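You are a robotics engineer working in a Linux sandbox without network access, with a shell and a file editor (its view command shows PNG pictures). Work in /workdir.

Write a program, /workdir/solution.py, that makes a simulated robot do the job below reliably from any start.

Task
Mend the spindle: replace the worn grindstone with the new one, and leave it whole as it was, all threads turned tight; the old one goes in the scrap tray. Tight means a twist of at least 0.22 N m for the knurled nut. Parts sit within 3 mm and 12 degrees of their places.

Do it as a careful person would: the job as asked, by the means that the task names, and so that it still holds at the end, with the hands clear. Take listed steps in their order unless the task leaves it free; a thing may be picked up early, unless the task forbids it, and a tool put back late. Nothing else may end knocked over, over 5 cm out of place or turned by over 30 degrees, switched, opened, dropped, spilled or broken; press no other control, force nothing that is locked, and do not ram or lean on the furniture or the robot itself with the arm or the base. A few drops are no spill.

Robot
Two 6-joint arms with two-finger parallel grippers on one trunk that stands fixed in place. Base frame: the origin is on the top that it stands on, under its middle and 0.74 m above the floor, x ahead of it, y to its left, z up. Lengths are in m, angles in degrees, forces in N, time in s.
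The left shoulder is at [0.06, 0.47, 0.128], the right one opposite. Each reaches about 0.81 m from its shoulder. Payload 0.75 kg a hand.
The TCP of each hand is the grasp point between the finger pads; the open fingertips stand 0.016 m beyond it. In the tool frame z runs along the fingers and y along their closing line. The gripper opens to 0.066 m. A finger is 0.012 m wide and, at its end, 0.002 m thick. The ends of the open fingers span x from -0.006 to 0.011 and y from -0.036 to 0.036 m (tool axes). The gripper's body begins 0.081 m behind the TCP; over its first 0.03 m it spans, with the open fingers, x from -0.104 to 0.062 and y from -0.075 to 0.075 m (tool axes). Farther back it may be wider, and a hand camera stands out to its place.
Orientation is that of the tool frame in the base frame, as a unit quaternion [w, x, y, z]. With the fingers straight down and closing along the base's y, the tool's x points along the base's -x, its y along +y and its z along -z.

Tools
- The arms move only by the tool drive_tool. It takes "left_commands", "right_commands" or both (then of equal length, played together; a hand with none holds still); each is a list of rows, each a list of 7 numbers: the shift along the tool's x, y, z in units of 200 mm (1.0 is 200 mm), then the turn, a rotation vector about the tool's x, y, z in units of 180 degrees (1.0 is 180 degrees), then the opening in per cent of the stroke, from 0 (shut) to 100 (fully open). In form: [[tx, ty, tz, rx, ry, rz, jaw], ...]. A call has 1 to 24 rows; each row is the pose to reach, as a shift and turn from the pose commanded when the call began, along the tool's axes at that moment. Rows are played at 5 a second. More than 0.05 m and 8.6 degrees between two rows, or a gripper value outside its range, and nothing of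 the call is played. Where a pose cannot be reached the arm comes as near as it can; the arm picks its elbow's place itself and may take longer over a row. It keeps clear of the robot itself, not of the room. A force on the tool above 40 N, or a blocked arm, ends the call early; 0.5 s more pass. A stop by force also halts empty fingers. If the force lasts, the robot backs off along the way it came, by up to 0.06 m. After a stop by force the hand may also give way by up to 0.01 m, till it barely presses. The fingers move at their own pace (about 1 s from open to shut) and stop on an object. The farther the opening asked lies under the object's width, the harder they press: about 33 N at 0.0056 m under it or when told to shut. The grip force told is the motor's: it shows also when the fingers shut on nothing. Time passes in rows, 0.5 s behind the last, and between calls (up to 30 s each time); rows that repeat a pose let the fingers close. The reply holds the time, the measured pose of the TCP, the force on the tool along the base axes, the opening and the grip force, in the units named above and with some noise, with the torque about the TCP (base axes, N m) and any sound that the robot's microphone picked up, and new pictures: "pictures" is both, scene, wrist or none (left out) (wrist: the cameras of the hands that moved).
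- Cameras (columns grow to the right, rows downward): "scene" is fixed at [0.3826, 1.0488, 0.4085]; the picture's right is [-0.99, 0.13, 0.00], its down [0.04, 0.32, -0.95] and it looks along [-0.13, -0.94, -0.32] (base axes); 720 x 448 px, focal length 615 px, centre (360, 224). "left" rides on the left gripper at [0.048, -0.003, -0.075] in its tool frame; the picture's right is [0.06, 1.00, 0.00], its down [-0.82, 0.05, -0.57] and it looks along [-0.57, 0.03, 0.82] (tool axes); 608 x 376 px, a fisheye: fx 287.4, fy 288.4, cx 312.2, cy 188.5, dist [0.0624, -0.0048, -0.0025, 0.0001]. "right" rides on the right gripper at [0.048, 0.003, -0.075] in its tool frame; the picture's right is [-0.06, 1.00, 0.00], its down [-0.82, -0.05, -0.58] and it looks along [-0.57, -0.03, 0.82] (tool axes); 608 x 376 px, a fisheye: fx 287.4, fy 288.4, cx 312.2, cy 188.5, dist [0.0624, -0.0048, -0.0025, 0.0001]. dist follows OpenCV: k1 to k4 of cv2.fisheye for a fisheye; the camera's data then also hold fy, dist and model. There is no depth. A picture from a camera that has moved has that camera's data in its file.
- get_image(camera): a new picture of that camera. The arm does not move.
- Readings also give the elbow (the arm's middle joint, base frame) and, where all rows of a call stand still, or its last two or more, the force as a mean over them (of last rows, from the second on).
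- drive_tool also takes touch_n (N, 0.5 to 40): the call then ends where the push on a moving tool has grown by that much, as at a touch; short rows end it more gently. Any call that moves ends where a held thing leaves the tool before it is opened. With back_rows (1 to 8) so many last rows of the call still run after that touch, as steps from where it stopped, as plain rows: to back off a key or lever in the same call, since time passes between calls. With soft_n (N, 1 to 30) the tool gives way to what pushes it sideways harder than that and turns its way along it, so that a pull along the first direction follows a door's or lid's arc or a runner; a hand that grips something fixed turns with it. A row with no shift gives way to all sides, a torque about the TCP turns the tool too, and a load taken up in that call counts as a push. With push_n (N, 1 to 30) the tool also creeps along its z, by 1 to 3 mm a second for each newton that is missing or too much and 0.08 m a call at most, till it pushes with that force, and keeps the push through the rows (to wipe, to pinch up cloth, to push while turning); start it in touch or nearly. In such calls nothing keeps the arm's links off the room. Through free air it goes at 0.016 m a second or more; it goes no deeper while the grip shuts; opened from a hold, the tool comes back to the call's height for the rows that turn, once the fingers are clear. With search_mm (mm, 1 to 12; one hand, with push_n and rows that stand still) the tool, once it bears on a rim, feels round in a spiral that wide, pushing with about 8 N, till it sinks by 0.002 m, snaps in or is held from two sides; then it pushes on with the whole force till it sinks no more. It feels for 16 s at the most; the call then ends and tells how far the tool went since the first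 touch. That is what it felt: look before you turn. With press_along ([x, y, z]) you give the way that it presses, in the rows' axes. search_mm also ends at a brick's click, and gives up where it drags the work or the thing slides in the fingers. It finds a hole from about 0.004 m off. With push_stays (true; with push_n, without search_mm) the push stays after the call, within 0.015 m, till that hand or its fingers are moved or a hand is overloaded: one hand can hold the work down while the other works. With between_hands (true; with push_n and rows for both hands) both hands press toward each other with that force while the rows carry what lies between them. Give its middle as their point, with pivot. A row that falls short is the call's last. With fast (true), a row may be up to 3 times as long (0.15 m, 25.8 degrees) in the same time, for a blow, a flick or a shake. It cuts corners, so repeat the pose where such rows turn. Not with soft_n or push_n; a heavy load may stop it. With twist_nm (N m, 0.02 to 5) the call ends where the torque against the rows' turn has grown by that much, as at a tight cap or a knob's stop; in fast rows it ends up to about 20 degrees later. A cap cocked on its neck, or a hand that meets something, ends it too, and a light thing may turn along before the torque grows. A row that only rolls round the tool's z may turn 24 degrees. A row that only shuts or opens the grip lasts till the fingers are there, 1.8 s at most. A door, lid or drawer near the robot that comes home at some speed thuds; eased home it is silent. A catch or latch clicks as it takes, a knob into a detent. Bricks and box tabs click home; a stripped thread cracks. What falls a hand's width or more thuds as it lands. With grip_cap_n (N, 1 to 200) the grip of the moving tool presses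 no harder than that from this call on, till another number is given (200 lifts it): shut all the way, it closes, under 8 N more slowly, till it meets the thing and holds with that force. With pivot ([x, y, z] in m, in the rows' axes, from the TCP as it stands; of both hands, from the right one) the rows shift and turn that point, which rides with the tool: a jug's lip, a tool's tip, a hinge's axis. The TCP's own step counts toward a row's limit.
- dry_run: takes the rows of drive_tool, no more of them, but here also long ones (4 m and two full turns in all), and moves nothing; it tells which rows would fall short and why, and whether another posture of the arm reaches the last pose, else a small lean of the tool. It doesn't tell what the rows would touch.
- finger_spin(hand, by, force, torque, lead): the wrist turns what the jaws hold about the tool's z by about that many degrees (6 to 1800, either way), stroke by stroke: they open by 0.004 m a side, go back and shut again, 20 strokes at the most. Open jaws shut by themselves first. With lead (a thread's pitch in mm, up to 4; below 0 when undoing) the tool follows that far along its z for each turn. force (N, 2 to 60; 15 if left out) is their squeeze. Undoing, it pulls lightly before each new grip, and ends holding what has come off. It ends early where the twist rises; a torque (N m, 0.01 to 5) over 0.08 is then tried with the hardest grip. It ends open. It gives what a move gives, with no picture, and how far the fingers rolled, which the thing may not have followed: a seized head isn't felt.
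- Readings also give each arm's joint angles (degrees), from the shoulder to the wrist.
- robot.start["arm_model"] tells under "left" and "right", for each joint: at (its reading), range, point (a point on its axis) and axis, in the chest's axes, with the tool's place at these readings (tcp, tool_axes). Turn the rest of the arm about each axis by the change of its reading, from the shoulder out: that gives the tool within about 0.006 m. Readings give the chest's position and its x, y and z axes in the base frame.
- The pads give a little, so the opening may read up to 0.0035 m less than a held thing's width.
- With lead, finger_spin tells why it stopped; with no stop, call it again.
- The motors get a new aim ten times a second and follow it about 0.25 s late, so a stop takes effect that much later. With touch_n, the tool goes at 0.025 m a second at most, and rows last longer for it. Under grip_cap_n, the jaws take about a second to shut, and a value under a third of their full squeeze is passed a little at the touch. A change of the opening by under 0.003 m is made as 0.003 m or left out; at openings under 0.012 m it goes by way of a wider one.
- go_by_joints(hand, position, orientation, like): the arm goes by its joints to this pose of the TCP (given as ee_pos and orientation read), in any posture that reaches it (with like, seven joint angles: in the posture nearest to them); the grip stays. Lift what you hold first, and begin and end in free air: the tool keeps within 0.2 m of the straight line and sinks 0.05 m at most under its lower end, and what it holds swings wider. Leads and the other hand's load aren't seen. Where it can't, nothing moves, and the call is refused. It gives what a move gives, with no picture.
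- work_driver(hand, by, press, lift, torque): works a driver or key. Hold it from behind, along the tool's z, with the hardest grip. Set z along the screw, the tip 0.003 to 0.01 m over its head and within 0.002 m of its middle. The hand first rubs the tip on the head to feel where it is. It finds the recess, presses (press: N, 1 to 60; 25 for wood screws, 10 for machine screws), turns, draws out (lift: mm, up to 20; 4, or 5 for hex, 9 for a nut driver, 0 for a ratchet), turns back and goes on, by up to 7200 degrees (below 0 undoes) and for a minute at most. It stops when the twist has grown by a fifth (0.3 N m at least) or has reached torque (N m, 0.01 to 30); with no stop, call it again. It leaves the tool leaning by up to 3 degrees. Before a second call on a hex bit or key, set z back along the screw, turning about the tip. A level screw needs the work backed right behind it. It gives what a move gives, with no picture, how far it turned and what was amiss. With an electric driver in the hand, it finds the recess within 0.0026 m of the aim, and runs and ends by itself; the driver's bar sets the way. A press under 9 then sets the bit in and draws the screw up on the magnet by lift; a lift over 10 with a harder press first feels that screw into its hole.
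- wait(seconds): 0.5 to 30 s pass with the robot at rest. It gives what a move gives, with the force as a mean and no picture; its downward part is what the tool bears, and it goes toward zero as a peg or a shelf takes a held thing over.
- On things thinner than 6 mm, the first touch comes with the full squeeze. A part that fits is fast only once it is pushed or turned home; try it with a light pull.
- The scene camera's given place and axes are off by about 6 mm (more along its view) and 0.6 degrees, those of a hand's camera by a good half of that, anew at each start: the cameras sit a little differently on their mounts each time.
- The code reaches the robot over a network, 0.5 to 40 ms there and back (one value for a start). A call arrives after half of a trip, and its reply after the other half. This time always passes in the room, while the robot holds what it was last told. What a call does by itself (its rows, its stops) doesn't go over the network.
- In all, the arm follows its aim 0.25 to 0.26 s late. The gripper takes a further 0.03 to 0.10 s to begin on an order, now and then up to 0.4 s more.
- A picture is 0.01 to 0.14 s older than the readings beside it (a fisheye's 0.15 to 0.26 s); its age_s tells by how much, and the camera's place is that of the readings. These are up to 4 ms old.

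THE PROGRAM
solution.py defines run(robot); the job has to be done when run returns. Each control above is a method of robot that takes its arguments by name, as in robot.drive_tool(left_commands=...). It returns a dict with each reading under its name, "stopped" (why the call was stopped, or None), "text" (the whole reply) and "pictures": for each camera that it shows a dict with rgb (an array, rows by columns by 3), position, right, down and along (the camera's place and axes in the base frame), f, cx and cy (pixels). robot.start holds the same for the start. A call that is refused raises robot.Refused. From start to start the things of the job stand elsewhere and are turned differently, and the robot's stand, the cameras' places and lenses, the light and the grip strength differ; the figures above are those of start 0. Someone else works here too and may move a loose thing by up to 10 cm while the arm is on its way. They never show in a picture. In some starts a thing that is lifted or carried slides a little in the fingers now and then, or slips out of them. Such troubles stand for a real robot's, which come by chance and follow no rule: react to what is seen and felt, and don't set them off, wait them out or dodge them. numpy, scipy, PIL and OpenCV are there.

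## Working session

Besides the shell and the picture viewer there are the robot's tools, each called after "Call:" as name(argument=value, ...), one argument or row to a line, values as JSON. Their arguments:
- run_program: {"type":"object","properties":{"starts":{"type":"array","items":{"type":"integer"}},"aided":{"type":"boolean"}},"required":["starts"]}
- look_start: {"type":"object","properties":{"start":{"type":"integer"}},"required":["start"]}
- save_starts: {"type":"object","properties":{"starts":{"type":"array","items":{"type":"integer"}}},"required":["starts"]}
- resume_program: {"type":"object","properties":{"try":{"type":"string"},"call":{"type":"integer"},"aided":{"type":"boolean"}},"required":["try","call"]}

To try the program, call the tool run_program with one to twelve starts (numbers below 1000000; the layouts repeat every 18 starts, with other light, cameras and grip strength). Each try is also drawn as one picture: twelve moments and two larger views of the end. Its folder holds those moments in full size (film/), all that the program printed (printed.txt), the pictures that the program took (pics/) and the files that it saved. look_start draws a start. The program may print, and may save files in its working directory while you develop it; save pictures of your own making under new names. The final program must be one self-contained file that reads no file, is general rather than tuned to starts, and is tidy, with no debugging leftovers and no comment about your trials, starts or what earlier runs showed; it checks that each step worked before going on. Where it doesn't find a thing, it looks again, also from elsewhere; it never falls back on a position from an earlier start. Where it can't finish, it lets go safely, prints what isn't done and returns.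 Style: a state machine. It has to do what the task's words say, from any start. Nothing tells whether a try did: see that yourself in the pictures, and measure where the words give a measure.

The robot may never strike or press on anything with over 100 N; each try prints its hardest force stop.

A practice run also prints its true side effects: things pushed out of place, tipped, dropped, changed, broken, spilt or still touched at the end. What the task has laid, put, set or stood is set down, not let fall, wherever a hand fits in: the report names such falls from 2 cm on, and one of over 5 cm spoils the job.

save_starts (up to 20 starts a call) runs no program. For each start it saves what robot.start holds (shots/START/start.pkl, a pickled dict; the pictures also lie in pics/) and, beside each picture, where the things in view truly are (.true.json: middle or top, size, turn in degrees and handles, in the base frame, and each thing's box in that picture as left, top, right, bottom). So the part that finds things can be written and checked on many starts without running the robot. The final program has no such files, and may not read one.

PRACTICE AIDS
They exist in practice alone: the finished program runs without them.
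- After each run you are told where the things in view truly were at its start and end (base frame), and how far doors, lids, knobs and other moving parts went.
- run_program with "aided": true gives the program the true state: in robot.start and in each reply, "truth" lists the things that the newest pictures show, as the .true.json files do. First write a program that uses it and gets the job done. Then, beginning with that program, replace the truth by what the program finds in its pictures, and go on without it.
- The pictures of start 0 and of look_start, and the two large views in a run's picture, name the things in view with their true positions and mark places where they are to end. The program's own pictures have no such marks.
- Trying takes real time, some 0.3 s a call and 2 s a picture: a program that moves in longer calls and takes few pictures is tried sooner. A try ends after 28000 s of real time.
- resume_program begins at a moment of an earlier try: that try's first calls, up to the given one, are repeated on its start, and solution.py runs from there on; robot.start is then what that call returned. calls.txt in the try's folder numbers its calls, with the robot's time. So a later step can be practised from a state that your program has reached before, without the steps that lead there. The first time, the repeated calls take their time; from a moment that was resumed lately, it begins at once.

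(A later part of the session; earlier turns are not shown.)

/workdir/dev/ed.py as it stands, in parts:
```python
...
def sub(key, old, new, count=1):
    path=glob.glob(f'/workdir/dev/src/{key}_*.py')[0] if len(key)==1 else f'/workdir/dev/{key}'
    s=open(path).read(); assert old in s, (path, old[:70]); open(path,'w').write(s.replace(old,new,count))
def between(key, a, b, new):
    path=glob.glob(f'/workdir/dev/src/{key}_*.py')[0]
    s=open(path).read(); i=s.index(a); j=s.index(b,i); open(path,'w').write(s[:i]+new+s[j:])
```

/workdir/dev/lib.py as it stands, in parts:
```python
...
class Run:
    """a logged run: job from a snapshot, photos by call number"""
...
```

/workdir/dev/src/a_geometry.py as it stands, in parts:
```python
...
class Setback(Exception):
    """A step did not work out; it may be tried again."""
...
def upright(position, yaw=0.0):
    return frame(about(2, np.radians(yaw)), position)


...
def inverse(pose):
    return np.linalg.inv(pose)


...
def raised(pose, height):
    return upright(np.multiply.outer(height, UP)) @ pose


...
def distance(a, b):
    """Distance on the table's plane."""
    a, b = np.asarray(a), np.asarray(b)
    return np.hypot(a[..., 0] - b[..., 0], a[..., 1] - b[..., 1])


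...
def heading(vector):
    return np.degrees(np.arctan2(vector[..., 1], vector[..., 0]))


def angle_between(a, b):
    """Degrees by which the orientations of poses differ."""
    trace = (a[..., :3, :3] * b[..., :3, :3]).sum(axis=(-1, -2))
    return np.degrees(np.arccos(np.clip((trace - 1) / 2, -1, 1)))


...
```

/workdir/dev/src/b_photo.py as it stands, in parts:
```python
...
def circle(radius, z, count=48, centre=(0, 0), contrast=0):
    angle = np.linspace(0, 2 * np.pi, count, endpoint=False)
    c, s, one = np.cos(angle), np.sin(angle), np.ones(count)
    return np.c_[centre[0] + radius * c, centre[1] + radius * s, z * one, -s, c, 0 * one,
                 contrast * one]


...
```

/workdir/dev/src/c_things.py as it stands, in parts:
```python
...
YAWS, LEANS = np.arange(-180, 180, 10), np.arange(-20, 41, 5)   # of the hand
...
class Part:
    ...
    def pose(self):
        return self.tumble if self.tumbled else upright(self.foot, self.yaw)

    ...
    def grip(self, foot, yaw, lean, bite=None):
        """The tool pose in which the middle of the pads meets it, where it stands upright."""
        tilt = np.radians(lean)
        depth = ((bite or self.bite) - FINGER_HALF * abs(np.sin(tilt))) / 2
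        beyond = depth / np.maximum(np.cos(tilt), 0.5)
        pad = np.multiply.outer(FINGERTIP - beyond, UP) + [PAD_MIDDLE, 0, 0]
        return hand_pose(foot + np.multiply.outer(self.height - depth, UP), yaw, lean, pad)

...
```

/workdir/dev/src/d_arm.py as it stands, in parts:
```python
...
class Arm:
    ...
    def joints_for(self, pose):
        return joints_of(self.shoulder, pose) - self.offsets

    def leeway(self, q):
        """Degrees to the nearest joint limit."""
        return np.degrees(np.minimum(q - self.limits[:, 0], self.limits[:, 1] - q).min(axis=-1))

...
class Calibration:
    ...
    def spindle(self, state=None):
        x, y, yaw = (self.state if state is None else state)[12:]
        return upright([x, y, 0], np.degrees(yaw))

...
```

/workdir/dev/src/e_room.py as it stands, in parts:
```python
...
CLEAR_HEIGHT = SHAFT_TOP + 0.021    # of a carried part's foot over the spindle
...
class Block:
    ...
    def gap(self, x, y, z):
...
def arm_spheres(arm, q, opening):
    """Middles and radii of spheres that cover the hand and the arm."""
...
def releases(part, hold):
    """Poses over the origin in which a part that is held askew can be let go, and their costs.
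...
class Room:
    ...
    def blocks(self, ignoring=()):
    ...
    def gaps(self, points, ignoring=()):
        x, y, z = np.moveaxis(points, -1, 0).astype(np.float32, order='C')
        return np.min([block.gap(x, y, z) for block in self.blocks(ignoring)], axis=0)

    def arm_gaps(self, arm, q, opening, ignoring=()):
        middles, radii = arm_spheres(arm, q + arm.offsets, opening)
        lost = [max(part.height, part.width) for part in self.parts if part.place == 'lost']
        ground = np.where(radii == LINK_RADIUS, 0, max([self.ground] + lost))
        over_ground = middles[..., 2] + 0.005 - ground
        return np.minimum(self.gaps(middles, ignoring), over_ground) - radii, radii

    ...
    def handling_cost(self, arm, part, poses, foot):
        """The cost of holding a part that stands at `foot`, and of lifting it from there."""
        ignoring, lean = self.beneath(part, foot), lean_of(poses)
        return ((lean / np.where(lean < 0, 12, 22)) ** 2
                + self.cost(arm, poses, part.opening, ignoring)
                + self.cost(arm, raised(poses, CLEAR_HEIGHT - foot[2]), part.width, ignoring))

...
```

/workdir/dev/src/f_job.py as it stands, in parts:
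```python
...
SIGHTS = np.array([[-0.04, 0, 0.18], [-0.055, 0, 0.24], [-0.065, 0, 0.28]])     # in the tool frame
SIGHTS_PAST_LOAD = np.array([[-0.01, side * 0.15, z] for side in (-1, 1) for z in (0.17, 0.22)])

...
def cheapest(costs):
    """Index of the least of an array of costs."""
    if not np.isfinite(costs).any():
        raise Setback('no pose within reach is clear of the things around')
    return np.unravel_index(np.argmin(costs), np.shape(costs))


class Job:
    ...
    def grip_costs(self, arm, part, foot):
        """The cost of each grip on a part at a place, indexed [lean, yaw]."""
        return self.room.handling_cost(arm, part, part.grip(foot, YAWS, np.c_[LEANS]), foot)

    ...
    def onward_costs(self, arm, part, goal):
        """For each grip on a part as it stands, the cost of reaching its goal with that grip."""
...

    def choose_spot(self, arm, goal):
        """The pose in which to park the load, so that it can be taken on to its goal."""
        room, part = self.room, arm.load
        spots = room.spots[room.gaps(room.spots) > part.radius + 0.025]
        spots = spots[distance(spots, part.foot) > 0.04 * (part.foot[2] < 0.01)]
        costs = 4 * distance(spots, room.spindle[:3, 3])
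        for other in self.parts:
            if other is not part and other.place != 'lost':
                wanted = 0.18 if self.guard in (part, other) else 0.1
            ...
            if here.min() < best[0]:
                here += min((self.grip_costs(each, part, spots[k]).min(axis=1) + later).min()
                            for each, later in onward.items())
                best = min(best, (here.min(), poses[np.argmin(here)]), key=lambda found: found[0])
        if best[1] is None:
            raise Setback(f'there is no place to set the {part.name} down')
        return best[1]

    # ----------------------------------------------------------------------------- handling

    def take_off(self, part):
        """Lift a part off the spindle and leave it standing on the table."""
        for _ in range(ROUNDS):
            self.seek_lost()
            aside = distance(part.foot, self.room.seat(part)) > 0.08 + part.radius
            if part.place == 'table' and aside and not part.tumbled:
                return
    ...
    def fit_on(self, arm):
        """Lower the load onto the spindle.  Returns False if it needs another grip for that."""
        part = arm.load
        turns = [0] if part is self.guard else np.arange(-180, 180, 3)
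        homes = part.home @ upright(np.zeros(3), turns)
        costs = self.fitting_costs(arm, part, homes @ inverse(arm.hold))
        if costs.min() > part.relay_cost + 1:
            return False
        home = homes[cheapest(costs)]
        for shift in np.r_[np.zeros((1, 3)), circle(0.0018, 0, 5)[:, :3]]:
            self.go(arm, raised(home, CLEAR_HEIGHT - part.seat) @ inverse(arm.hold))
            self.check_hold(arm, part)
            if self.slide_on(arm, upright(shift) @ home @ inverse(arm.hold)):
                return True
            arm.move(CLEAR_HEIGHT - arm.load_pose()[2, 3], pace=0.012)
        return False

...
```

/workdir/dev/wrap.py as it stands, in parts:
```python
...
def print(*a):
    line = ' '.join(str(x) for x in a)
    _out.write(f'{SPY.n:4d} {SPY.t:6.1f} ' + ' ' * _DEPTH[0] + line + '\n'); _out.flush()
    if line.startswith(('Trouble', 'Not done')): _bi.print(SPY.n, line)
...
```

```bash
cd /workdir/dev; cat > t_137.py <<'EOF'
from lib import *
R=Run('041_start137','new_in'); j=R.job; room=j.room; L,Rt=j.arms
print('spindle',room.spindle[:3,3],heading(room.spindle[:3,0]),'leaflet',room.leaflet.pose[:3,3],heading(room.leaflet.pose[:3,0]),'tray',room.tray[:3,3])
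for p in j.parts: print(p.name,p.place,p.foot)
part=j.new; part.place='hand'
later=j.onward_costs(L,part,'spindle').min(axis=1); print(dict(zip(LEANS,later.round(1))))
xs=np.arange(0.06,0.42,0.02); ys=np.arange(-0.2,0.12,0.02)
print('      '+' '.join(f'{y:9.2f}' for y in ys))
for x in xs:
    row=[]
    for y in ys:
        s=np.array([x,y,0.]); bare=distance(room.spots,s).min()<0.005; free=room.gaps(s[None])[0]>part.radius+0.025
        l=(j.grip_costs(L,part,s).min(axis=1)+later).min(); r=j.grip_costs(Rt,part,s).min()
        row.append(f"{min(l,99):3.0f}/{min(r,99):2.0f}{'b' if bare else ' '}{'f' if free else ' '} ")
    print(f'{x:.2f}  '+' '.join(row))
EOF
python3 t_137.py
```

```text
spindle [0.1749 0.1079 0.    ] -134.7271171913207 leaflet [0.4273 0.0294 0.    ] -136.30484646876602 tray [0.3795 0.3247 0.    ]
worn stone tray [0.3851 0.3272 0.0081]
flange table [0.2629 0.3975 0.0004]
nut table [0.2994 0.1796 0.0035]
guard table [0.1208 0.2796 0.0005]
new stone table [ 0.0468 -0.1296  0.    ]
{np.int64(-20): np.float64(50.3), np.int64(-15): np.float64(39.3), np.int64(-10): np.float64(16.0), np.int64(-5): np.float64(5.0), np.int64(0): np.float64(1.3), np.int64(5): np.float64(0.0), np.int64(10): np.float64(1.2), np.int64(15): np.float64(4.9), np.int64(20): np.float64(11.0), np.int64(25): np.float64(19.6), np.int64(30): np.float64(30.7), np.int64(35): np.float64(44.3), np.int64(40): np.float64(60.3)}
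          -0.20     -0.18     -0.16     -0.14     -0.12     -0.10     -0.08     -0.06     -0.04     -0.02     -0.00      0.02      0.04      0.06      0.08      0.10
0.06   99/ 1bf   99/ 2 f   99/ 2 f   99/ 2 f   99/ 3 f   99/ 3 f   99/ 4     99/ 6     99/ 8     99/99     99/99     99/99     99/99     99/99     99/99     99/99   
0.08   99/ 1bf   99/ 1bf   99/ 1 f   99/ 2 f   99/ 2 f   99/ 2 f   99/ 3 f   99/ 4     99/ 6     99/ 8     99/99     39/99     99/99     99/99     99/99     99/99   
0.10   99/ 1bf   99/ 1bf   99/ 1bf   99/ 1bf   99/ 2 f   99/ 2bf   99/ 3bf   99/ 4bf   99/ 4bf   99/ 7     26/99     27/99     99/99     99/99     99/99     99/99   
0.12   99/ 0bf   99/ 1bf   99/ 1bf   99/ 1bf   99/ 1bf   99/ 2bf   99/ 3bf   99/ 4bf   99/ 4bf   99/ 6b    16/99     99/99     99/99     99/99     99/99     99/99   
0.14   99/ 0bf   99/ 0bf   99/ 0bf   99/ 1bf   99/ 1bf   99/ 2bf   26/ 3bf   17/ 5bf   17/ 6b     9/ 6b    10/ 9     99/99     99/99     99/99     99/99     99/99   
0.16   99/ 0bf   99/ 0bf   99/ 0bf   99/ 1bf   99/ 2bf   99/ 3bf   99/ 4bf   99/ 6b    58/ 7b     6/ 6     21/99     99/99     99/99     99/99     99/99     99/99   
0.18   99/ 0bf   99/ 0bf   99/ 1bf   99/ 2bf   99/ 3bf   99/ 4b    99/ 6b    99/99b    99/99b     6/99      9/99      7/ 5     99/99     99/99     99/99     99/99   
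0.20   99/ 0bf   99/ 1bf   99/ 1bf   99/ 2bf   99/ 3b    99/ 4b    99/ 7     99/99     99/99     99/99      5/ 5      6/99     99/99     99/99     99/99     99/99   
0.22   99/ 1bf   99/ 1bf   99/ 2bf   99/ 3b    99/ 3b    99/ 5     99/99     99/99     99/99     59/99      6/ 6      5/ 6      4/99     99/99     99/99     99/99   
0.24   99/ 1bf   99/ 2bf   99/ 3b    99/ 4b    99/ 5     99/99     99/99     99/99     99/99     99/99     99/99     45/99      5/99      6/99     99/99     99/99   
0.26   99/ 2bf   99/ 3b    99/ 4b    99/ 5b    99/99     99/99     99/99     99/99     99/99     99/99     99/99     99/99     45/99      5/99      5/99      6/99   
0.28   99/ 3b    99/ 4b    99/ 5b    99/99     99/99     99/99     99/99     99/99     99/99     99/99     99/99     99/99     99/99      5/99      3/99b     4/99b  
0.30   99/ 4b    99/ 5b    99/99b    99/99     99/99     99/99     99/99     99/99     99/99     99/99     99/99     99/99     99/99     57/99      4/99b     2/99b  
0.32   99/ 5b    99/99     99/99     99/99     99/99     99/99     99/99     99/99     99/99     99/99     99/99     99/99     99/99     99/99     15/99b     3/99b  
0.34   99/ 3     99/ 6     99/99     99/99     99/99     99/99     99/99     99/99     99/99     99/99     99/99     99/99     99/99     99/99b    99/99b     8/99b  
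0.36   99/ 2     99/ 5     99/99     99/99     99/99     99/99     99/99     99/99     99/99     99/99     99/99     99/99     99/99     99/99     99/99     99/99   
0.38   99/ 2     99/ 3     99/99     99/99     99/99     99/99     99/99     99/99     99/99     99/99     99/99     99/99     99/99     99/99     99/99     99/99   
0.40   99/ 1b    99/ 2     99/ 3     99/99     99/99     99/99     99/99     99/99     99/99     99/99     99/99     99/99     99/99     99/99     99/99     99/99   
```

Call:
look_start(
  start=137,
)

```text
t: 0.0
left_ee_pos: [0.3445, 0.3797, 0.3212]
left_orientation: [-0.006, 0.0, 1.0, 0.002]
left_wrist_force: [-0.5, 0.0, 0.7]
left_ft_torque: [-0.02, 0.06, -0.03]
left_width: 0.0661
left_gripper_force: 0.0
left_joint angles: [17.7, -8.6, 0.0, 81.7, -0.1, 107.7, 17.6]
left_elbow: [0.074, 0.4659, 0.4341]
right_ee_pos: [0.3008, -0.4702, 0.3254]
right_orientation: [-0.005, -0.002, 1.0, -0.001]
right_wrist_force: [0.5, -0.4, 0.4]
right_ft_torque: [0.02, 0.0, 0.0]
right_width: 0.0661
right_gripper_force: 0.0
right_joint angles: [0.0, -19.1, 0.0, 90.8, -0.1, 108.9, -0.2]
right_elbow: [0.0179, -0.47, 0.4311]
chest position: [-0.0, -0.0001, 0.1279]
chest axes: [[1.0, 0.0, 0.0], [0.0, 1.0, 0.0], [0.0, 0.0, 1.0]]
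pictures: runs/042_start137/pics/000_scene.png, runs/042_start137/pics/000_right.png, runs/042_start137/pics/000_left.png
```

View /workdir/runs/042_start137/pics/000_scene.png

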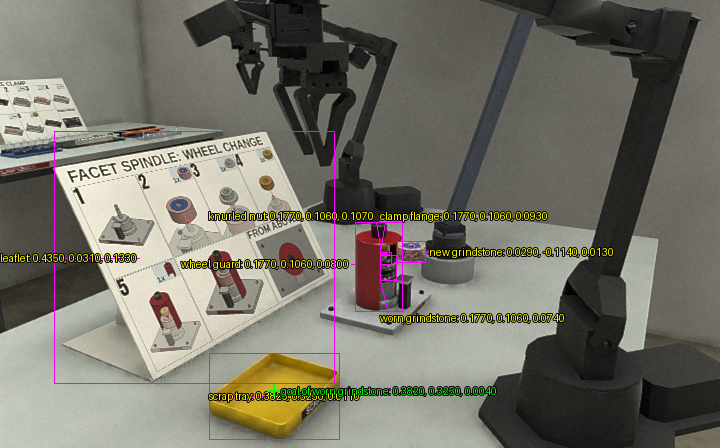

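```bash
cd /workdir/dev; cat > /tmp/e1.py <<'EOF'
import sys; sys.path.insert(0,'/workdir/dev')
from ed import *
between('f','    def choose_spot(self, arm, goal):','    # ----------------------------------------------------------------------------- handling','''    def spot_costs(self, part):
        """How ill each spot of bare table suits a part, for what stands near it."""
        room, spots = self.room, self.room.spots
        gaps = room.gaps(spots) - part.radius
        costs = np.where(gaps > 0.012, 100 * np.maximum(0.025 - gaps, 0), np.inf)
        costs += 4 * distance(spots, room.spindle[:3, 3])
        costs += 20 * (np.linalg.norm(spots - part.foot, axis=1) < 0.04)
        for other in self.parts:
            if other is not part and other.place != 'lost':
                wanted = 0.18 if self.guard in (part, other) else 0.1
                costs += 15 * np.maximum(wanted - distance(spots, other.foot), 0)
        wanted = 0.1 + 0.7 * part.height
        return costs + 15 * np.maximum(wanted - distance(spots, room.tray[:3, 3]), 0)

    def retaking_cost(self, part, spot, onward, limit):
        """The cost of taking a part on from a spot or just beside it, as far as `limit`."""
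        worst = 0
        for shift in 0.006 * AROUND:
            if worst < limit:
                cost = min((self.grip_costs(arm, part, spot + shift).min(axis=1) + later).min()
                           for arm, later in onward.items() if np.isfinite(later).any())
                worst = np.clip(cost, worst, worst + 10) if shift.any() else cost
        return worst

    def choose_spot(self, arm, goal):
        """The pose in which to park the load, so that it can be taken on to its goal."""
        room, part = self.room, arm.load
        onward = {each: self.onward_costs(each, part, goal).min(axis=1) for each in self.arms}
        stance, costs = upright(np.zeros(3), part.yaw), self.spot_costs(part)
        if part.tumbled:
            stances, stance_costs = releases(part, arm.hold)
            stance = stances[cheapest(stance_costs)]
        least, best, unavoidable = np.inf, None, min(map(min, onward.values())) + 1
        for k in np.argsort(costs):
            if costs[k] + unavoidable >= least:
                break
            poses = upright(room.spots[k], YAWS) @ stance
            tools = poses @ inverse(arm.hold)
            here = room.handling_cost(arm, part, tools, room.spots[k]) + costs[k]
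            here += angle_between(tools, arm.pose()) / 300
            if here.min() < least:
                here += self.retaking_cost(part, room.spots[k], onward, least - here.min())
            if here.min() < least:
                least, best = here.min(), poses[np.argmin(here)]
        if best is None:
            raise Setback(f'there is no place to set the {part.name} down')
        return best

''')
sub('f',"for shift in np.r_[np.zeros((1, 3)), circle(0.0018, 0, 5)[:, :3]]:","for shift in 0.0018 * AROUND:")
sub('f',"SIGHTS_PAST_LOAD =","AROUND = np.r_[np.zeros((1, 3)), circle(1, 0, 5)[:, :3]]    # a point, and five about it\nSIGHTS_PAST_LOAD =")
EOF
cat ed.py; python3 /tmp/e1.py; time python3 t_plan.py
```

```text
import glob
def sub(key, old, new, count=1):
    path=glob.glob(f'/workdir/dev/src/{key}_*.py')[0] if len(key)==1 else f'/workdir/dev/{key}'
    s=open(path).read(); assert old in s, (path, old[:70]); open(path,'w').write(s.replace(old,new,count))
def between(key, a, b, new):
    path=glob.glob(f'/workdir/dev/src/{key}_*.py')[0]
    s=open(path).read(); i=s.index(a); j=s.index(b,i); open(path,'w').write(s[:i]+new+s[j:])
 0 h3.6 stroke 160..440/0 G:l-60/-0>(0.24,0.36) N:l80/-0>(0.38,0.24) F:l-60/-0>(0.54,0.32) wor:l-60/5[0.1/2.4] new:l-0/5[0.0] fla:l-10/-0[0.0] nut:l50/-0[0.0] gua:l-0/-0[0.0] 2.1s
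 1 h3.8 stroke 150..430/0 G:l-70/-0>(0.36,0.18) N:l70/-0>(0.22,0.32) F:l-70/-0>(0.26,0.42) wor:l-70/5[0.1/2.5] new:l-160/5[0.0] fla:l-20/-0[0.0] nut:l-0/-0[0.0] gua:l-0/-0[0.0] 1.6s
 2 h3.6 stroke 160..440/0 G:l-60/-0>(0.24,0.36) N:l80/-0>(0.38,0.22) F:l-60/-0>(0.48,0.20) wor:l-60/5[0.1/2.4] new:l20/5[0.0] fla:l40/-0[0.0] nut:l40/-0[0.0] gua:l-0/-0[0.0] 2.2s
 3 h3.6 stroke -70..40/20 G:r-10/15>(0.28,-0.14) N:r40/20>(0.28,0.04) F:r-10/15>(0.28,-0.32) wor:r10/15[0.5/2.4] new:l-60/-0>(0.38,0.02)r-180/15[0.0] fla:r20/15[0.0] nut:r-30/20[0.0] gua:r10/15[0.0] 8.0s
 4 h3.8 stroke -60..90/10 G:l-10/10>(0.32,0.16) N:l90/10>(0.22,-0.02) F:l-10/10>(0.32,-0.02) wor:l-20/10>(0.26,-0.08)r90/-0[0.0/2.4] new:l20/10[0.0] fla:l30/10[0.0] nut:l-60/10[0.0] gua:l-10/10[0.0] 5.9s
 5 h3.6 stroke 160..440/0 G:l-60/-0>(0.24,0.36) N:l80/-0>(0.26,0.04) F:l-60/-0>(0.36,0.10) wor:l-60/5[0.1/2.4] new:l-0/15[4.9] fla:l-130/-0[0.0] nut:l-60/-0[0.0] gua:l-0/-0[0.0] 2.3s
 6 h3.8 stroke -60..90/10 G:l-10/10>(0.32,0.16) N:l90/10>(0.22,-0.02) F:l-10/10>(0.10,0.24) wor:l-20/10>(0.32,-0.02)r30/-0[0.0/2.4] new:l-100/10[0.0] fla:l10/10[0.0] nut:l-60/10[0.0] gua:l-10/10[0.0] 1.2s
 7 h3.6 stroke 160..440/0 G:l-60/-0>(0.24,0.36) N:l80/-0>(0.38,0.24) F:l-60/-0>(0.52,0.30) wor:l-60/5[0.1/2.4] new:l40/25>(0.34,0.50)l-10/5[0.0] fla:l-0/-0[0.0] nut:l40/-0[0.0] gua:l-0/-0[0.0] 4.5s
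 8 h3.6 stroke 160..440/0 G:l-60/-0>(0.24,0.36) N:l80/-0>(0.40,0.26) F:l-60/-0>(0.50,0.24) wor:l-60/5[0.1/2.4] new:l-0/25>(0.34,0.50)l-10/5[0.0] fla:l-40/-0[0.0] nut:l40/-0[0.0] gua:l-0/-0[0.0] 4.5s
 9 h3.8 stroke -60..90/10 G:l-10/10>(0.34,0.10) N:l90/10>(0.12,0.24) F:l-10/10>(0.20,-0.04) wor:l-0/10>(0.30,-0.06)r10/-0[0.0/2.4] new:l-40/10[0.0] fla:l-20/10[0.0] nut:l10/10[0.0] gua:l-0/10[0.0] 2.8s
10 h3.6 stroke 160..440/0 G:l-60/-0>(0.24,0.36) N:l80/-0>(0.38,0.22) F:l-60/-0>(0.44,0.26) wor:l-60/5[0.1/2.4] new:l30/15[4.9] fla:l50/-0[0.0] nut:l40/-0[0.0] gua:l-0/-0[0.0] 1.9s
11 h3.6 stroke 150..430/0 G:l-50/5>(0.12,0.28) N:l70/-0>(0.30,0.18) F:l-50/5>(0.28,0.38) wor:l-50/5[0.1/2.4] new:r-20/40>(0.14,-0.06)l50/20[11.1] fla:l-40/5[0.0] nut:l-50/-0[0.0] gua:l-0/5[0.0] 6.2s
12 h3.6 stroke 160..440/0 G:l-60/-0>(0.24,0.36) N:l80/-0>(0.24,0.02) F:l-60/-0>(0.36,0.26) wor:l-60/5[0.1/2.4] new:l-0/15[4.9] fla:l60/-0[0.0] nut:l-110/-0[0.0] gua:l-0/-0[0.0] 1.6s
13 h3.4 stroke -90..80/10 G:r-10/5>(0.20,-0.22) N:r80/10>(0.32,-0.04) F:r-10/5>(0.40,-0.10) wor:r10/10[0.2/2.4] new:l-70/-0>(0.30,0.06)r-80/10[0.0] fla:r70/5[0.0] nut:r30/10[0.0] gua:r-0/5[0.0] 2.2s
14 h3.6 stroke 160..440/0 G:l-60/-0>(0.24,0.36) N:l80/-0>(0.38,0.22) F:l-60/-0>(0.20,0.04) wor:l-60/5[0.1/2.4] new:r-60/30>(0.14,0.10)l-20/5[0.0] fla:l-120/-0[0.0] nut:l40/-0[0.0] gua:l-0/-0[0.0] 5.7s
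15 h3.8 stroke -60..90/10 G:l-10/10>(0.30,0.20) N:l90/10>(0.26,0.02) F:l-10/10>(0.20,-0.06) wor:l-10/10>(0.36,0.00)r160/5[0.1/2.4] new:l-20/10[0.0] fla:l10/10[0.0] nut:l-0/10[0.0] gua:l-0/10[0.0] 1.6s
16 h3.6 stroke 160..440/0 G:l-60/-0>(0.24,0.36) N:l80/-0>(0.38,0.26) F:l-60/-0>(0.20,0.04) wor:l-60/5[0.1/2.4] new:l20/30>(0.36,0.50)l-0/5[0.0] fla:l-120/-0[0.0] nut:l50/-0[0.0] gua:l-0/-0[0.0] 4.6s
17 h3.1 stroke -80..200/0 G:r60/-0>(0.42,-0.18) N:r-160/-0>(0.44,-0.50) F:r60/-0>(0.52,-0.44) wor:r60/5[0.6/2.4] new:l10/30>(0.18,0.02)r-60/5[0.0] fla:r-10/-0[0.0] nut:r-10/-0[0.0] gua:r-0/-0[0.0] 12.7s
real	1m21.785s
user	1m13.955s
sys	0m7.762s
```

```bash
cd /workdir/dev; cat >> t_137.py <<'EOF'
import time
g=part.grip(part.foot,-20,40); part.yaw=heading(-g[:3,0]); Rt.hold=inverse(g)@part.pose; Rt.load=part
t0=time.time(); P=j.choose_spot(Rt,'spindle'); print(P[:3,3],time.time()-t0)
onward={L:later}; sc=j.spot_costs(part)
for k in np.argsort(sc):
    s=room.spots[k]
    if 0.09<s[0]<0.24 and -0.1<s[1]<0.05 and np.isfinite(sc[k]):
        h=room.handling_cost(Rt,part,upright(s,YAWS)@inverse(Rt.hold),s).min()
        if np.isfinite(h): print(s, round(sc[k],1), round(h,1), [round((j.grip_costs(L,part,s+d).min(axis=1)+later).min(),0) for d in .006*AROUND])
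EOF
python3 t_137.py | tail -22
```

```text
0.22   99/ 1bf   99/ 1bf   99/ 2bf   99/ 3b    99/ 3b    99/ 5     99/99     99/99     99/99     59/99      6/ 6      5/ 6      4/99     99/99     99/99     99/99   
0.24   99/ 1bf   99/ 2bf   99/ 3b    99/ 4b    99/ 5     99/99     99/99     99/99     99/99     99/99     99/99     45/99      5/99      6/99     99/99     99/99   
0.26   99/ 2bf   99/ 3b    99/ 4b    99/ 5b    99/99     99/99     99/99     99/99     99/99     99/99     99/99     99/99     45/99      5/99      5/99      6/99   
0.28   99/ 3b    99/ 4b    99/ 5b    99/99     99/99     99/99     99/99     99/99     99/99     99/99     99/99     99/99     99/99      5/99      3/99b     4/99b  
0.30   99/ 4b    99/ 5b    99/99b    99/99     99/99     99/99     99/99     99/99     99/99     99/99     99/99     99/99     99/99     57/99      4/99b     2/99b  
0.32   99/ 5b    99/99     99/99     99/99     99/99     99/99     99/99     99/99     99/99     99/99     99/99     99/99     99/99     99/99     15/99b     3/99b  
0.34   99/ 3     99/ 6     99/99     99/99     99/99     99/99     99/99     99/99     99/99     99/99     99/99     99/99     99/99     99/99b    99/99b     8/99b  
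0.36   99/ 2     99/ 5     99/99     99/99     99/99     99/99     99/99     99/99     99/99     99/99     99/99     99/99     99/99     99/99     99/99     99/99   
0.38   99/ 2     99/ 3     99/99     99/99     99/99     99/99     99/99     99/99     99/99     99/99     99/99     99/99     99/99     99/99     99/99     99/99   
0.40   99/ 1b    99/ 2     99/ 3     99/99     99/99     99/99     99/99     99/99     99/99     99/99     99/99     99/99     99/99     99/99     99/99     99/99   
[ 0.14 -0.08  0.  ] 1.8395435810089111
[ 0.12 -0.04  0.  ] 0.6 5.6 [np.float64(inf), np.float64(59.0), np.float64(inf), np.float64(inf), np.float64(inf), np.float64(inf)]
[ 0.1  -0.04  0.  ] 0.7 5.0 [np.float64(inf), np.float64(inf), np.float64(inf), np.float64(inf), np.float64(inf), np.float64(inf)]
[ 0.14 -0.06  0.  ] 0.7 5.6 [np.float64(17.0), np.float64(inf), np.float64(58.0), np.float64(58.0), np.float64(inf), np.float64(17.0)]
[ 0.12 -0.06  0.  ] 0.7 4.7 [np.float64(inf), np.float64(inf), np.float64(inf), np.float64(inf), np.float64(inf), np.float64(inf)]
[ 0.1  -0.06  0.  ] 0.7 4.3 [np.float64(inf), np.float64(inf), np.float64(inf), np.float64(inf), np.float64(inf), np.float64(inf)]
[ 0.16 -0.08  0.  ] 0.8 4.8 [np.float64(inf), np.float64(inf), np.float64(inf), np.float64(inf), np.float64(inf), np.float64(inf)]
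[ 0.14 -0.08  0.  ] 0.8 4.4 [np.float64(26.0), np.float64(inf), np.float64(inf), np.float64(inf), np.float64(38.0), np.float64(26.0)]
[ 0.12 -0.08  0.  ] 0.8 4.1 [np.float64(inf), np.float64(inf), np.float64(inf), np.float64(38.0), np.float64(inf), np.float64(52.0)]
[ 0.1  -0.08  0.  ] 0.8 3.9 [np.float64(inf), np.float64(53.0), np.float64(54.0), np.float64(inf), np.float64(inf), np.float64(inf)]
[ 0.12 -0.02  0.  ] 0.9 6.3 [np.float64(inf), np.float64(16.0), np.float64(58.0), np.float64(16.0), np.float64(inf), np.float64(16.0)]
[ 0.16 -0.06  0.  ] 1.5 7.0 [np.float64(inf), np.float64(inf), np.float64(inf), np.float64(inf), np.float64(inf), np.float64(inf)]
```

```bash
cd /workdir; ls runs | awk -F_start '{if ($2%18==11) print}'
```

```text
010_start11
023_start11
028_start29
031_start47
032_start65
036_start119
040_start119
041_start137
042_start137
```

```bash
cd /workdir; for r in 028_start29 031_start47 032_start65 036_start119; do echo == $r; grep -E "choose_(spot|grip) .*(new stone|right spindle|left spindle)|Trouble|Not done|leaflet" runs/$r/out.txt | cut -c1-220 | head -16; done; grep -rn "robot's body" dev/*.py | head -5; ls dev
```

```text
== 028_start29
  29   59.1  choose_stroke  = None left gauged ['right', 'left'] stroke (np.int64(-180), np.int64(100)) lean 0  spindle (174.3,108.9,0.0)@-135 err(-2.7,2.9,0.0) tilt 0 yaw -135.0 tray (382.9,338.1,0.0)@48 leaflet (427.7,
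  43   83.1   choose_spot left spindle = (180.0,300.0,0.0)@-145 
 160  225.9   choose_spot left spindle = (280.0,460.0,0.0)@0 
 188  254.6   choose_spot left spindle = (340.0,200.0,0.0)@-140 
 235  305.6    choose_grip new stone spindle = (right, -30, 35) 
 252  323.8    choose_spot right spindle = (240.0,-280.0,0.0)@130 
 253  330.2 Trouble while trying to fit the new stone: the right arm did not get there: out of reach
 254  331.1    choose_spot right spindle = (240.0,-280.0,0.0)@130 
 268  354.8    choose_grip new stone spindle = (right, 130, 20) 
 283  367.1    choose_spot right spindle = (200.0,-260.0,0.0)@120 
 295  381.5    choose_grip new stone spindle = (right, 120, 20) 
 310  393.1    choose_spot right spindle = (160.0,-280.0,0.0)@90 
 322  408.4 Trouble while trying to fit the new stone: no hand gets the new stone to the spindle
 322  408.4    choose_grip new stone spindle = (right, 90, 20) 
 337  420.2    choose_spot right spindle = (200.0,-260.0,0.0)@120 
 349  435.0    choose_grip new stone spindle = (right, 120, 20) 
== 031_start47
  28   55.5  choose_stroke  = None left gauged ['right', 'left'] stroke (np.int64(160), np.int64(440)) lean 0  spindle (174.6,108.4,0.0)@-135 err(-2.4,2.4,0.0) tilt 0 yaw -135.0 tray (380.3,327.7,0.0)@48 leaflet (423.8,2
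  45   80.1   choose_spot left spindle = (180.0,300.0,0.0)@-155 
 153  218.4   choose_spot left spindle = (320.0,160.0,0.0)@40 
 186  249.1   choose_spot left spindle = (320.0,440.0,0.0)@-20 
 238  303.0    choose_grip new stone spindle = (right, -30, 35) 
 252  318.9 Trouble while trying to fit the new stone: the right arm did not get there: out of reach
 252  318.9    choose_grip new stone spindle = (right, -20, 40) 
 287  367.5 Trouble while trying to fit the new stone: the right arm did not get there: stopped in row 7 (right hand): the force on the tool passed its limit at 40 N (the readings are from after the stop); the commanded 
== 032_start65
  28   57.4  choose_stroke  = None left gauged ['right', 'left'] stroke (np.int64(160), np.int64(440)) lean 0  spindle (174.0,108.5,0.0)@-135 err(-3.0,2.5,0.0) tilt 0 yaw -135.0 tray (385.0,336.0,0.0)@48 leaflet (440.2,4
  49   85.9   choose_spot left spindle = (120.0,280.0,0.0)@-135 
 157  226.1   choose_spot left spindle = (300.0,160.0,0.0)@40 
 191  258.7   choose_spot left spindle = (280.0,260.0,0.0)@20 
 239  311.8    choose_grip new stone spindle = (right, -20, 35) 
 259  332.7    choose_spot right spindle = (160.0,-60.0,0.0)@-90 
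 272  349.8    choose_grip new stone spindle = (left, 50, 15) 
== 036_start119
  30   55.7  choose_stroke  = None left gauged ['right', 'left'] stroke (np.int64(160), np.int64(440)) lean 0  spindle (174.4,109.3,0.0)@-135 err(-2.6,3.3,0.0) tilt 0 yaw -135.0 tray (380.3,332.9,0.0)@48 leaflet (426.8,3
  44   79.3   choose_spot left spindle = (100.0,280.0,0.0)@-95 
  45   81.2 Trouble while trying to take off the guard: injected drop
  71  122.6   choose_spot left spindle = (120.2,279.5,0.3)@-160 
 102  179.2 Trouble while trying to take off the guard: the left arm did not get there: out of reach
 112  193.4 Trouble while trying to take off the guard: the left arm did not get there: out of reach
 122  207.9 Trouble while trying to take off the guard: the left arm did not get there: out of reach
 132  222.3 Trouble while trying to take off the guard: the left arm did not get there: out of reach
 139  230.4 Trouble while trying to take off the guard: the left arm did not get there: out of reach
 139  230.4 Not done: take off the guard; unscrew the nut; take off the flange; put the worn stone in the scrap tray; fit the new stone; fit the flange; start the nut on its thread; run the nut down; tighten the nut; fit
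ba.py
base0.py
build.sh
cam.py
e1.py
e10.py
e11.py
e12.py
e13.py
e14.py
e15.py
e2.py
e3.py
e4.py
e5.py
e6.py
e7.py
e8.py
e9.py
ed.py
fingers.py
g.pkl
kin.py
lib.py
lying.py
mont.py
o.sh
replay.py
resume.sh
scan.py
shots.py
slips.py
src
src_v1
src_v2
src_v3
src_v3b
surv.py
t1.py
t2.py
t_11.py
t_137.py
t_axis.py
t_cal.py
t_fric.py
t_fric2.py
t_gap.py
t_leaf.py
t_leaf2.py
t_lying.py
t_parts.py
t_plan.py
t_right.py
t_ring.py
tags.py
tumbled.pkl
wrap.py
x1.py
x2.py
x3.py
x4.py
x5.py
x6.py
x7.py
```

```bash
cd /workdir/dev; cat > t_137b.py <<'EOF'
from lib import *
R=Run('041_start137','new_in'); j=R.job; room=j.room; L,Rt=j.arms
part=j.new
later=j.onward_costs(L,part,'spindle').min(axis=1)
g=part.grip(part.foot,-20,40); part.yaw=heading(-g[:3,0]); Rt.hold=inverse(g)@part.pose; Rt.load=part;  part.place='hand'
xs=np.arange(0.10,0.25,0.01); ys=np.arange(-0.11,0.025,0.01)
print('      '+' '.join(f'{y:10.2f}' for y in ys))
for x in xs:
    row=[]
    for y in ys:
        s=np.array([x,y,0.]); free=room.gaps(s[None])[0]-part.radius
        l=(j.grip_costs(L,part,s).min(axis=1)+later).min(); r=room.handling_cost(Rt,part,upright(s,YAWS)@inverse(Rt.hold),s).min()
        row.append(f"{min(l,99):3.0f}/{min(r,99):2.0f}/{free*1e3:3.0f}")
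    print(f'{x:.2f}  '+' '.join(row))
print(room.spots[(abs(room.spots[:,0]-.17)<.07)&(abs(room.spots[:,1]+.04)<.07)][:,:2].tolist())
# what binds
for s in ([.15,-.06,0],[.16,-.06,0],[.16,-.04,0]):
    s=np.array(s); print(s)
    for lean in (5,10,15,20,25):
        P=part.grip(s,YAWS,lean); o=[]
        for yaw,p in zip(YAWS,P):
            q=L.joints_for(p); q2=L.joints_for(raised(p,CLEAR_HEIGHT))
            if min(L.leeway(q),L.leeway(q2))>0:
                gaps,rad=room.arm_gaps(L,q,part.opening,[part]); k=gaps.argmin()
                m=arm_spheres(L,q+L.offsets,part.opening)[0][k]; bl=room.blocks([part]); b=np.argmin([bb.gap(*m) for bb in bl])
                o.append(f'{yaw}:{L.leeway(q):.1f}/{gaps.min()*1e3:.0f}(s{k},b{b})')
        print(' ',lean,' '.join(o))
print([(k,b.pose[:2,3].round(2).tolist(),b.radius,b.top) for k,b in enumerate(room.blocks([part]))])
EOF
python3 t_137b.py
```

```text
           -0.11      -0.10      -0.09      -0.08      -0.07      -0.06      -0.05      -0.04      -0.03      -0.02      -0.01      -0.00       0.01       0.02
0.10   99/ 4/ 70  99/ 4/ 62  99/ 4/ 56  99/ 4/ 49  99/ 4/ 43  99/ 4/ 38  99/ 5/ 33  99/ 5/ 29  99/ 6/ 25  99/ 7/ 23  99/ 8/ 21  26/99/ 21  99/99/ 14  27/99/  7
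0.11   99/ 4/ 77  99/ 4/ 70  99/ 4/ 63  52/ 4/ 57  99/ 4/ 51  99/ 4/ 46  99/ 5/ 42  99/ 5/ 38  99/ 5/ 35  99/ 6/ 29  99/99/ 22  17/99/ 15  17/99/  7  99/99/  0
0.12   99/ 4/ 76  99/ 4/ 70  52/ 4/ 65  99/ 4/ 61  99/ 4/ 58  99/ 5/ 52  99/ 5/ 44  99/ 6/ 36  17/ 6/ 29  99/ 6/ 22  16/99/ 15  16/99/  8  17/99/  0  99/99/ -7
0.13   99/ 4/ 68  99/ 4/ 62  52/ 4/ 56  38/ 4/ 52  99/ 4/ 48  99/ 5/ 46  17/ 6/ 38  17/ 6/ 30  58/ 7/ 22  16/ 6/ 15   9/99/  8   9/99/  0  11/99/ -7  99/99/-14
0.14   99/ 4/ 60  99/ 4/ 54  38/ 4/ 48  26/ 4/ 43  99/ 5/ 39  17/ 6/ 36  58/ 6/ 33  17/99/ 24  58/99/ 16   9/ 7/  8   9/99/  1  10/99/ -7  99/99/-14  99/99/-21
0.15   99/ 4/ 53  99/ 4/ 46  99/ 4/ 40  99/ 4/ 34  99/ 5/ 30  99/ 6/ 27  46/ 7/ 25  57/ 8/ 20  10/99/ 11  16/99/  2   6/99/ -6   6/99/-14  99/99/-21  99/99/-28
0.16   99/ 4/ 46  99/ 4/ 39  99/ 4/ 32  99/ 5/ 26  99/ 6/ 20  99/ 7/ 17  99/99/ 15  58/99/ 15   7/99/  8   6/99/ -1   6/99/-11  21/99/-20  22/99/-28  99/99/-29
0.17   99/ 4/ 38  99/ 4/ 31  99/ 4/ 25  99/ 5/ 18  99/ 6/ 12  99/ 8/  7  99/99/  5  99/99/  5  46/99/  8   7/99/ -1  18/99/-11  20/99/-20  99/99/-27  99/99/-29
0.18   99/ 4/ 31  99/ 4/ 24  99/ 5/ 17  99/ 6/ 10  99/ 8/  4  99/99/ -2  99/99/ -5  99/99/ -5  99/99/ -1   6/99/  2   5/99/ -6   9/99/-13   7/99/-20   7/99/-27
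0.19   99/ 4/ 24  99/ 5/ 17  99/ 6/ 10  99/ 8/  3  99/99/ -4  99/99/-10  99/99/-15  99/99/-14  99/99/ -9   6/99/ -2   6/99/  1   6/99/ -6   7/99/-13   7/99/-20
0.20   99/ 5/ 17  99/ 6/ 10  99/ 9/  3  99/99/ -4  99/99/-11  99/99/-18  99/99/-24  99/99/-23  99/99/-16  99/99/ -9   7/99/ -2   5/99/  1   5/99/ -6   6/99/-13
0.21   99/ 4/  9  99/ 5/  3  99/ 7/ -4  99/99/-11  99/99/-18  99/99/-25  99/99/-32  99/99/-31  99/99/-23   8/99/-16   6/99/ -9   5/99/ -2   4/99/  1   5/99/ -6
0.22   99/ 5/  2  99/ 6/ -5  99/99/-12  99/99/-18  99/99/-25  99/99/-32  99/99/-34  99/99/-34  99/99/-30  59/99/-23  46/99/-16   6/99/ -9   5/99/ -1   5/99/  1
0.23   99/ 5/ -5  99/ 7/-12  99/99/-19  99/99/-26  99/99/-33  99/99/-34  99/99/-34  99/99/-34  99/99/-34  99/99/-30  60/99/-23  46/99/-15  45/99/ -8   5/99/ -1
0.24   99/ 7/-12  99/99/-19  99/99/-26  99/99/-33  99/99/-34  99/99/-34  99/99/-34  99/99/-34  99/99/-34  99/99/-34  99/99/-30  99/99/-22  46/99/-15  45/99/ -8
[[0.12, -0.1], [0.14, -0.1], [0.16, -0.1], [0.18, -0.1], [0.2, -0.1], [0.12, -0.08], [0.14, -0.08], [0.16, -0.08], [0.18, -0.08], [0.12, -0.06], [0.14, -0.06], [0.16, -0.06], [0.18, -0.06], [0.12, -0.04], [0.14, -0.04], [0.16, -0.04], [0.18, -0.04], [0.12, -0.02], [0.14, -0.02]]
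[ 0.15 -0.06  0.  ]
  5 
  10 -10:0.1/-27(s9,b10) 0:0.3/-27(s17,b10) 10:0.4/-27(s8,b10) 20:0.4/-27(s8,b10) 30:0.2/-22(s8,b10)
  15 -10:1.7/-27(s17,b10) 0:2.1/-38(s17,b10) 10:2.3/-29(s17,b10) 20:2.3/-27(s8,b10) 30:2.1/-27(s8,b10) 40:1.7/-12(s8,b10) 50:1.2/-2(s3,b10) 60:0.4/-7(s3,b10)
  20 0:3.8/-45(s17,b10) 10:4.1/-39(s17,b10) 20:4.1/-27(s8,b10) 30:3.9/-27(s8,b10) 40:3.5/-17(s8,b10) 50:2.8/-7(s3,b10) 60:1.9/-6(s3,b10) 70:0.7/-1(s2,b10)
  25 0:5.4/-45(s17,b10) 10:5.8/-45(s17,b10) 20:5.9/-34(s17,b10) 30:5.8/-27(s8,b10) 40:5.3/-22(s8,b10) 50:4.4/-11(s3,b10) 60:3.3/-7(s18,b7) 70:1.8/-9(s18,b7) 80:0.1/-4(s9,b6)
[ 0.16 -0.06  0.  ]
  5 
  10 -10:1.1/-27(s17,b10) 0:1.3/-33(s17,b10) 10:1.4/-27(s8,b10) 20:1.4/-27(s8,b10) 30:1.3/-27(s8,b10) 40:1.0/-14(s8,b10) 50:0.7/-3(s3,b10) 60:0.2/-11(s3,b10)
  15 0:3.1/-44(s17,b10) 10:3.3/-35(s17,b10) 20:3.3/-27(s8,b10) 30:3.2/-27(s8,b10) 40:2.8/-18(s8,b10) 50:2.3/-9(s3,b10) 60:1.6/-13(s3,b10) 70:0.7/-7(s3,b10)
  20 0:4.8/-45(s17,b10) 10:5.1/-45(s17,b10) 20:5.2/-31(s17,b10) 30:5.0/-27(s8,b10) 40:4.6/-23(s8,b10) 50:3.9/-14(s3,b10) 60:3.0/-12(s3,b10) 70:1.8/-8(s2,b10) 80:0.5/-3(s2,b10)
  25 0:6.4/-45(s17,b10) 10:6.8/-45(s17,b10) 20:6.9/-40(s17,b10) 30:6.8/-27(s8,b10) 40:6.3/-27(s8,b10) 50:5.6/-18(s3,b10) 60:4.4/-12(s3,b10) 70:3.0/-12(s18,b7) 80:1.3/-4(s9,b6)
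[ 0.16 -0.04  0.  ]
  5 10:0.0/-27(s8,b10) 20:0.0/-22(s8,b10)
  10 -40:0.3/-27(s10,b10) -30:0.8/-25(s9,b10) -20:1.3/-27(s9,b10) -10:1.6/-26(s17,b10) 0:1.9/-27(s8,b10) 10:2.0/-27(s8,b10) 20:2.0/-27(s8,b10) 30:1.9/-16(s8,b10) 40:1.6/-6(s3,b10) 50:1.2/-4(s3,b10) 60:0.7/-1(s2,b10) 70:0.1/2(s1,b10)
  15 -30:2.1/-27(s9,b10) -20:2.8/-29(s17,b10) -10:3.3/-38(s17,b10) 0:3.7/-32(s17,b10) 10:3.9/-27(s8,b10) 20:4.0/-27(s8,b10) 30:3.8/-21(s8,b10) 40:3.5/-7(s3,b10) 50:2.9/-4(s3,b10) 60:2.2/-6(s10,b7) 70:1.3/-0(s18,b7) 80:0.2/1(s18,b7)
  20 -20:4.2/-34(s17,b10) -10:4.9/-45(s17,b10) 0:5.4/-43(s17,b10) 10:5.8/-32(s17,b10) 20:5.9/-27(s8,b10) 30:5.7/-27(s8,b10) 40:5.3/-10(s8,b10) 50:4.6/-4(s3,b10) 60:3.7/-13(s10,b7) 70:2.5/-10(s18,b7) 80:1.1/-9(s18,b7)
  25 -10:6.4/-45(s17,b10) 0:7.1/-45(s17,b10) 10:7.5/-42(s17,b10) 20:7.7/-27(s8,b10) 30:7.6/-27(s8,b10) 40:7.1/-15(s8,b10) 50:6.3/-5(s10,b6) 60:5.2/-20(s18,b7) 70:3.7/-20(s18,b7) 80:2.0/-16(s18,b7) 90:0.1/-19(s17,b7)
[(0, [0.0, 0.0], 0.05, 1.0), (1, [0.06, 0.47], 0.1, 0.02), (2, [0.06, 0.47], 0.075, 0.18), (3, [0.06, -0.47], 0.1, 0.02), (4, [0.06, -0.47], 0.075, 0.18), (5, [0.17, 0.11], 0, 0.009000000000000001), (6, [0.17, 0.11], 0.027, 0.061), (7, [0.17, 0.11], 0.008, 0.1115), (8, [0.14, 0.14], 0, 0.063), (9, [0.38, 0.32], 0, 0.022), (10, [0.43, 0.03], 0.005, 0.265), (11, [0.39, 0.33], 0.029, 0.025), (12, [0.26, 0.4], 0.02, 0.0047), (13, [0.26, 0.4], 0.0135, 0.014), (14, [0.3, 0.18], 0.012, 0.0035), (15, [0.3, 0.18], 0.0167, 0.014), (16, [0.12, 0.28], 0.038, 0.112), (17, [0.12, 0.28], 0.013, 0.135)]
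```

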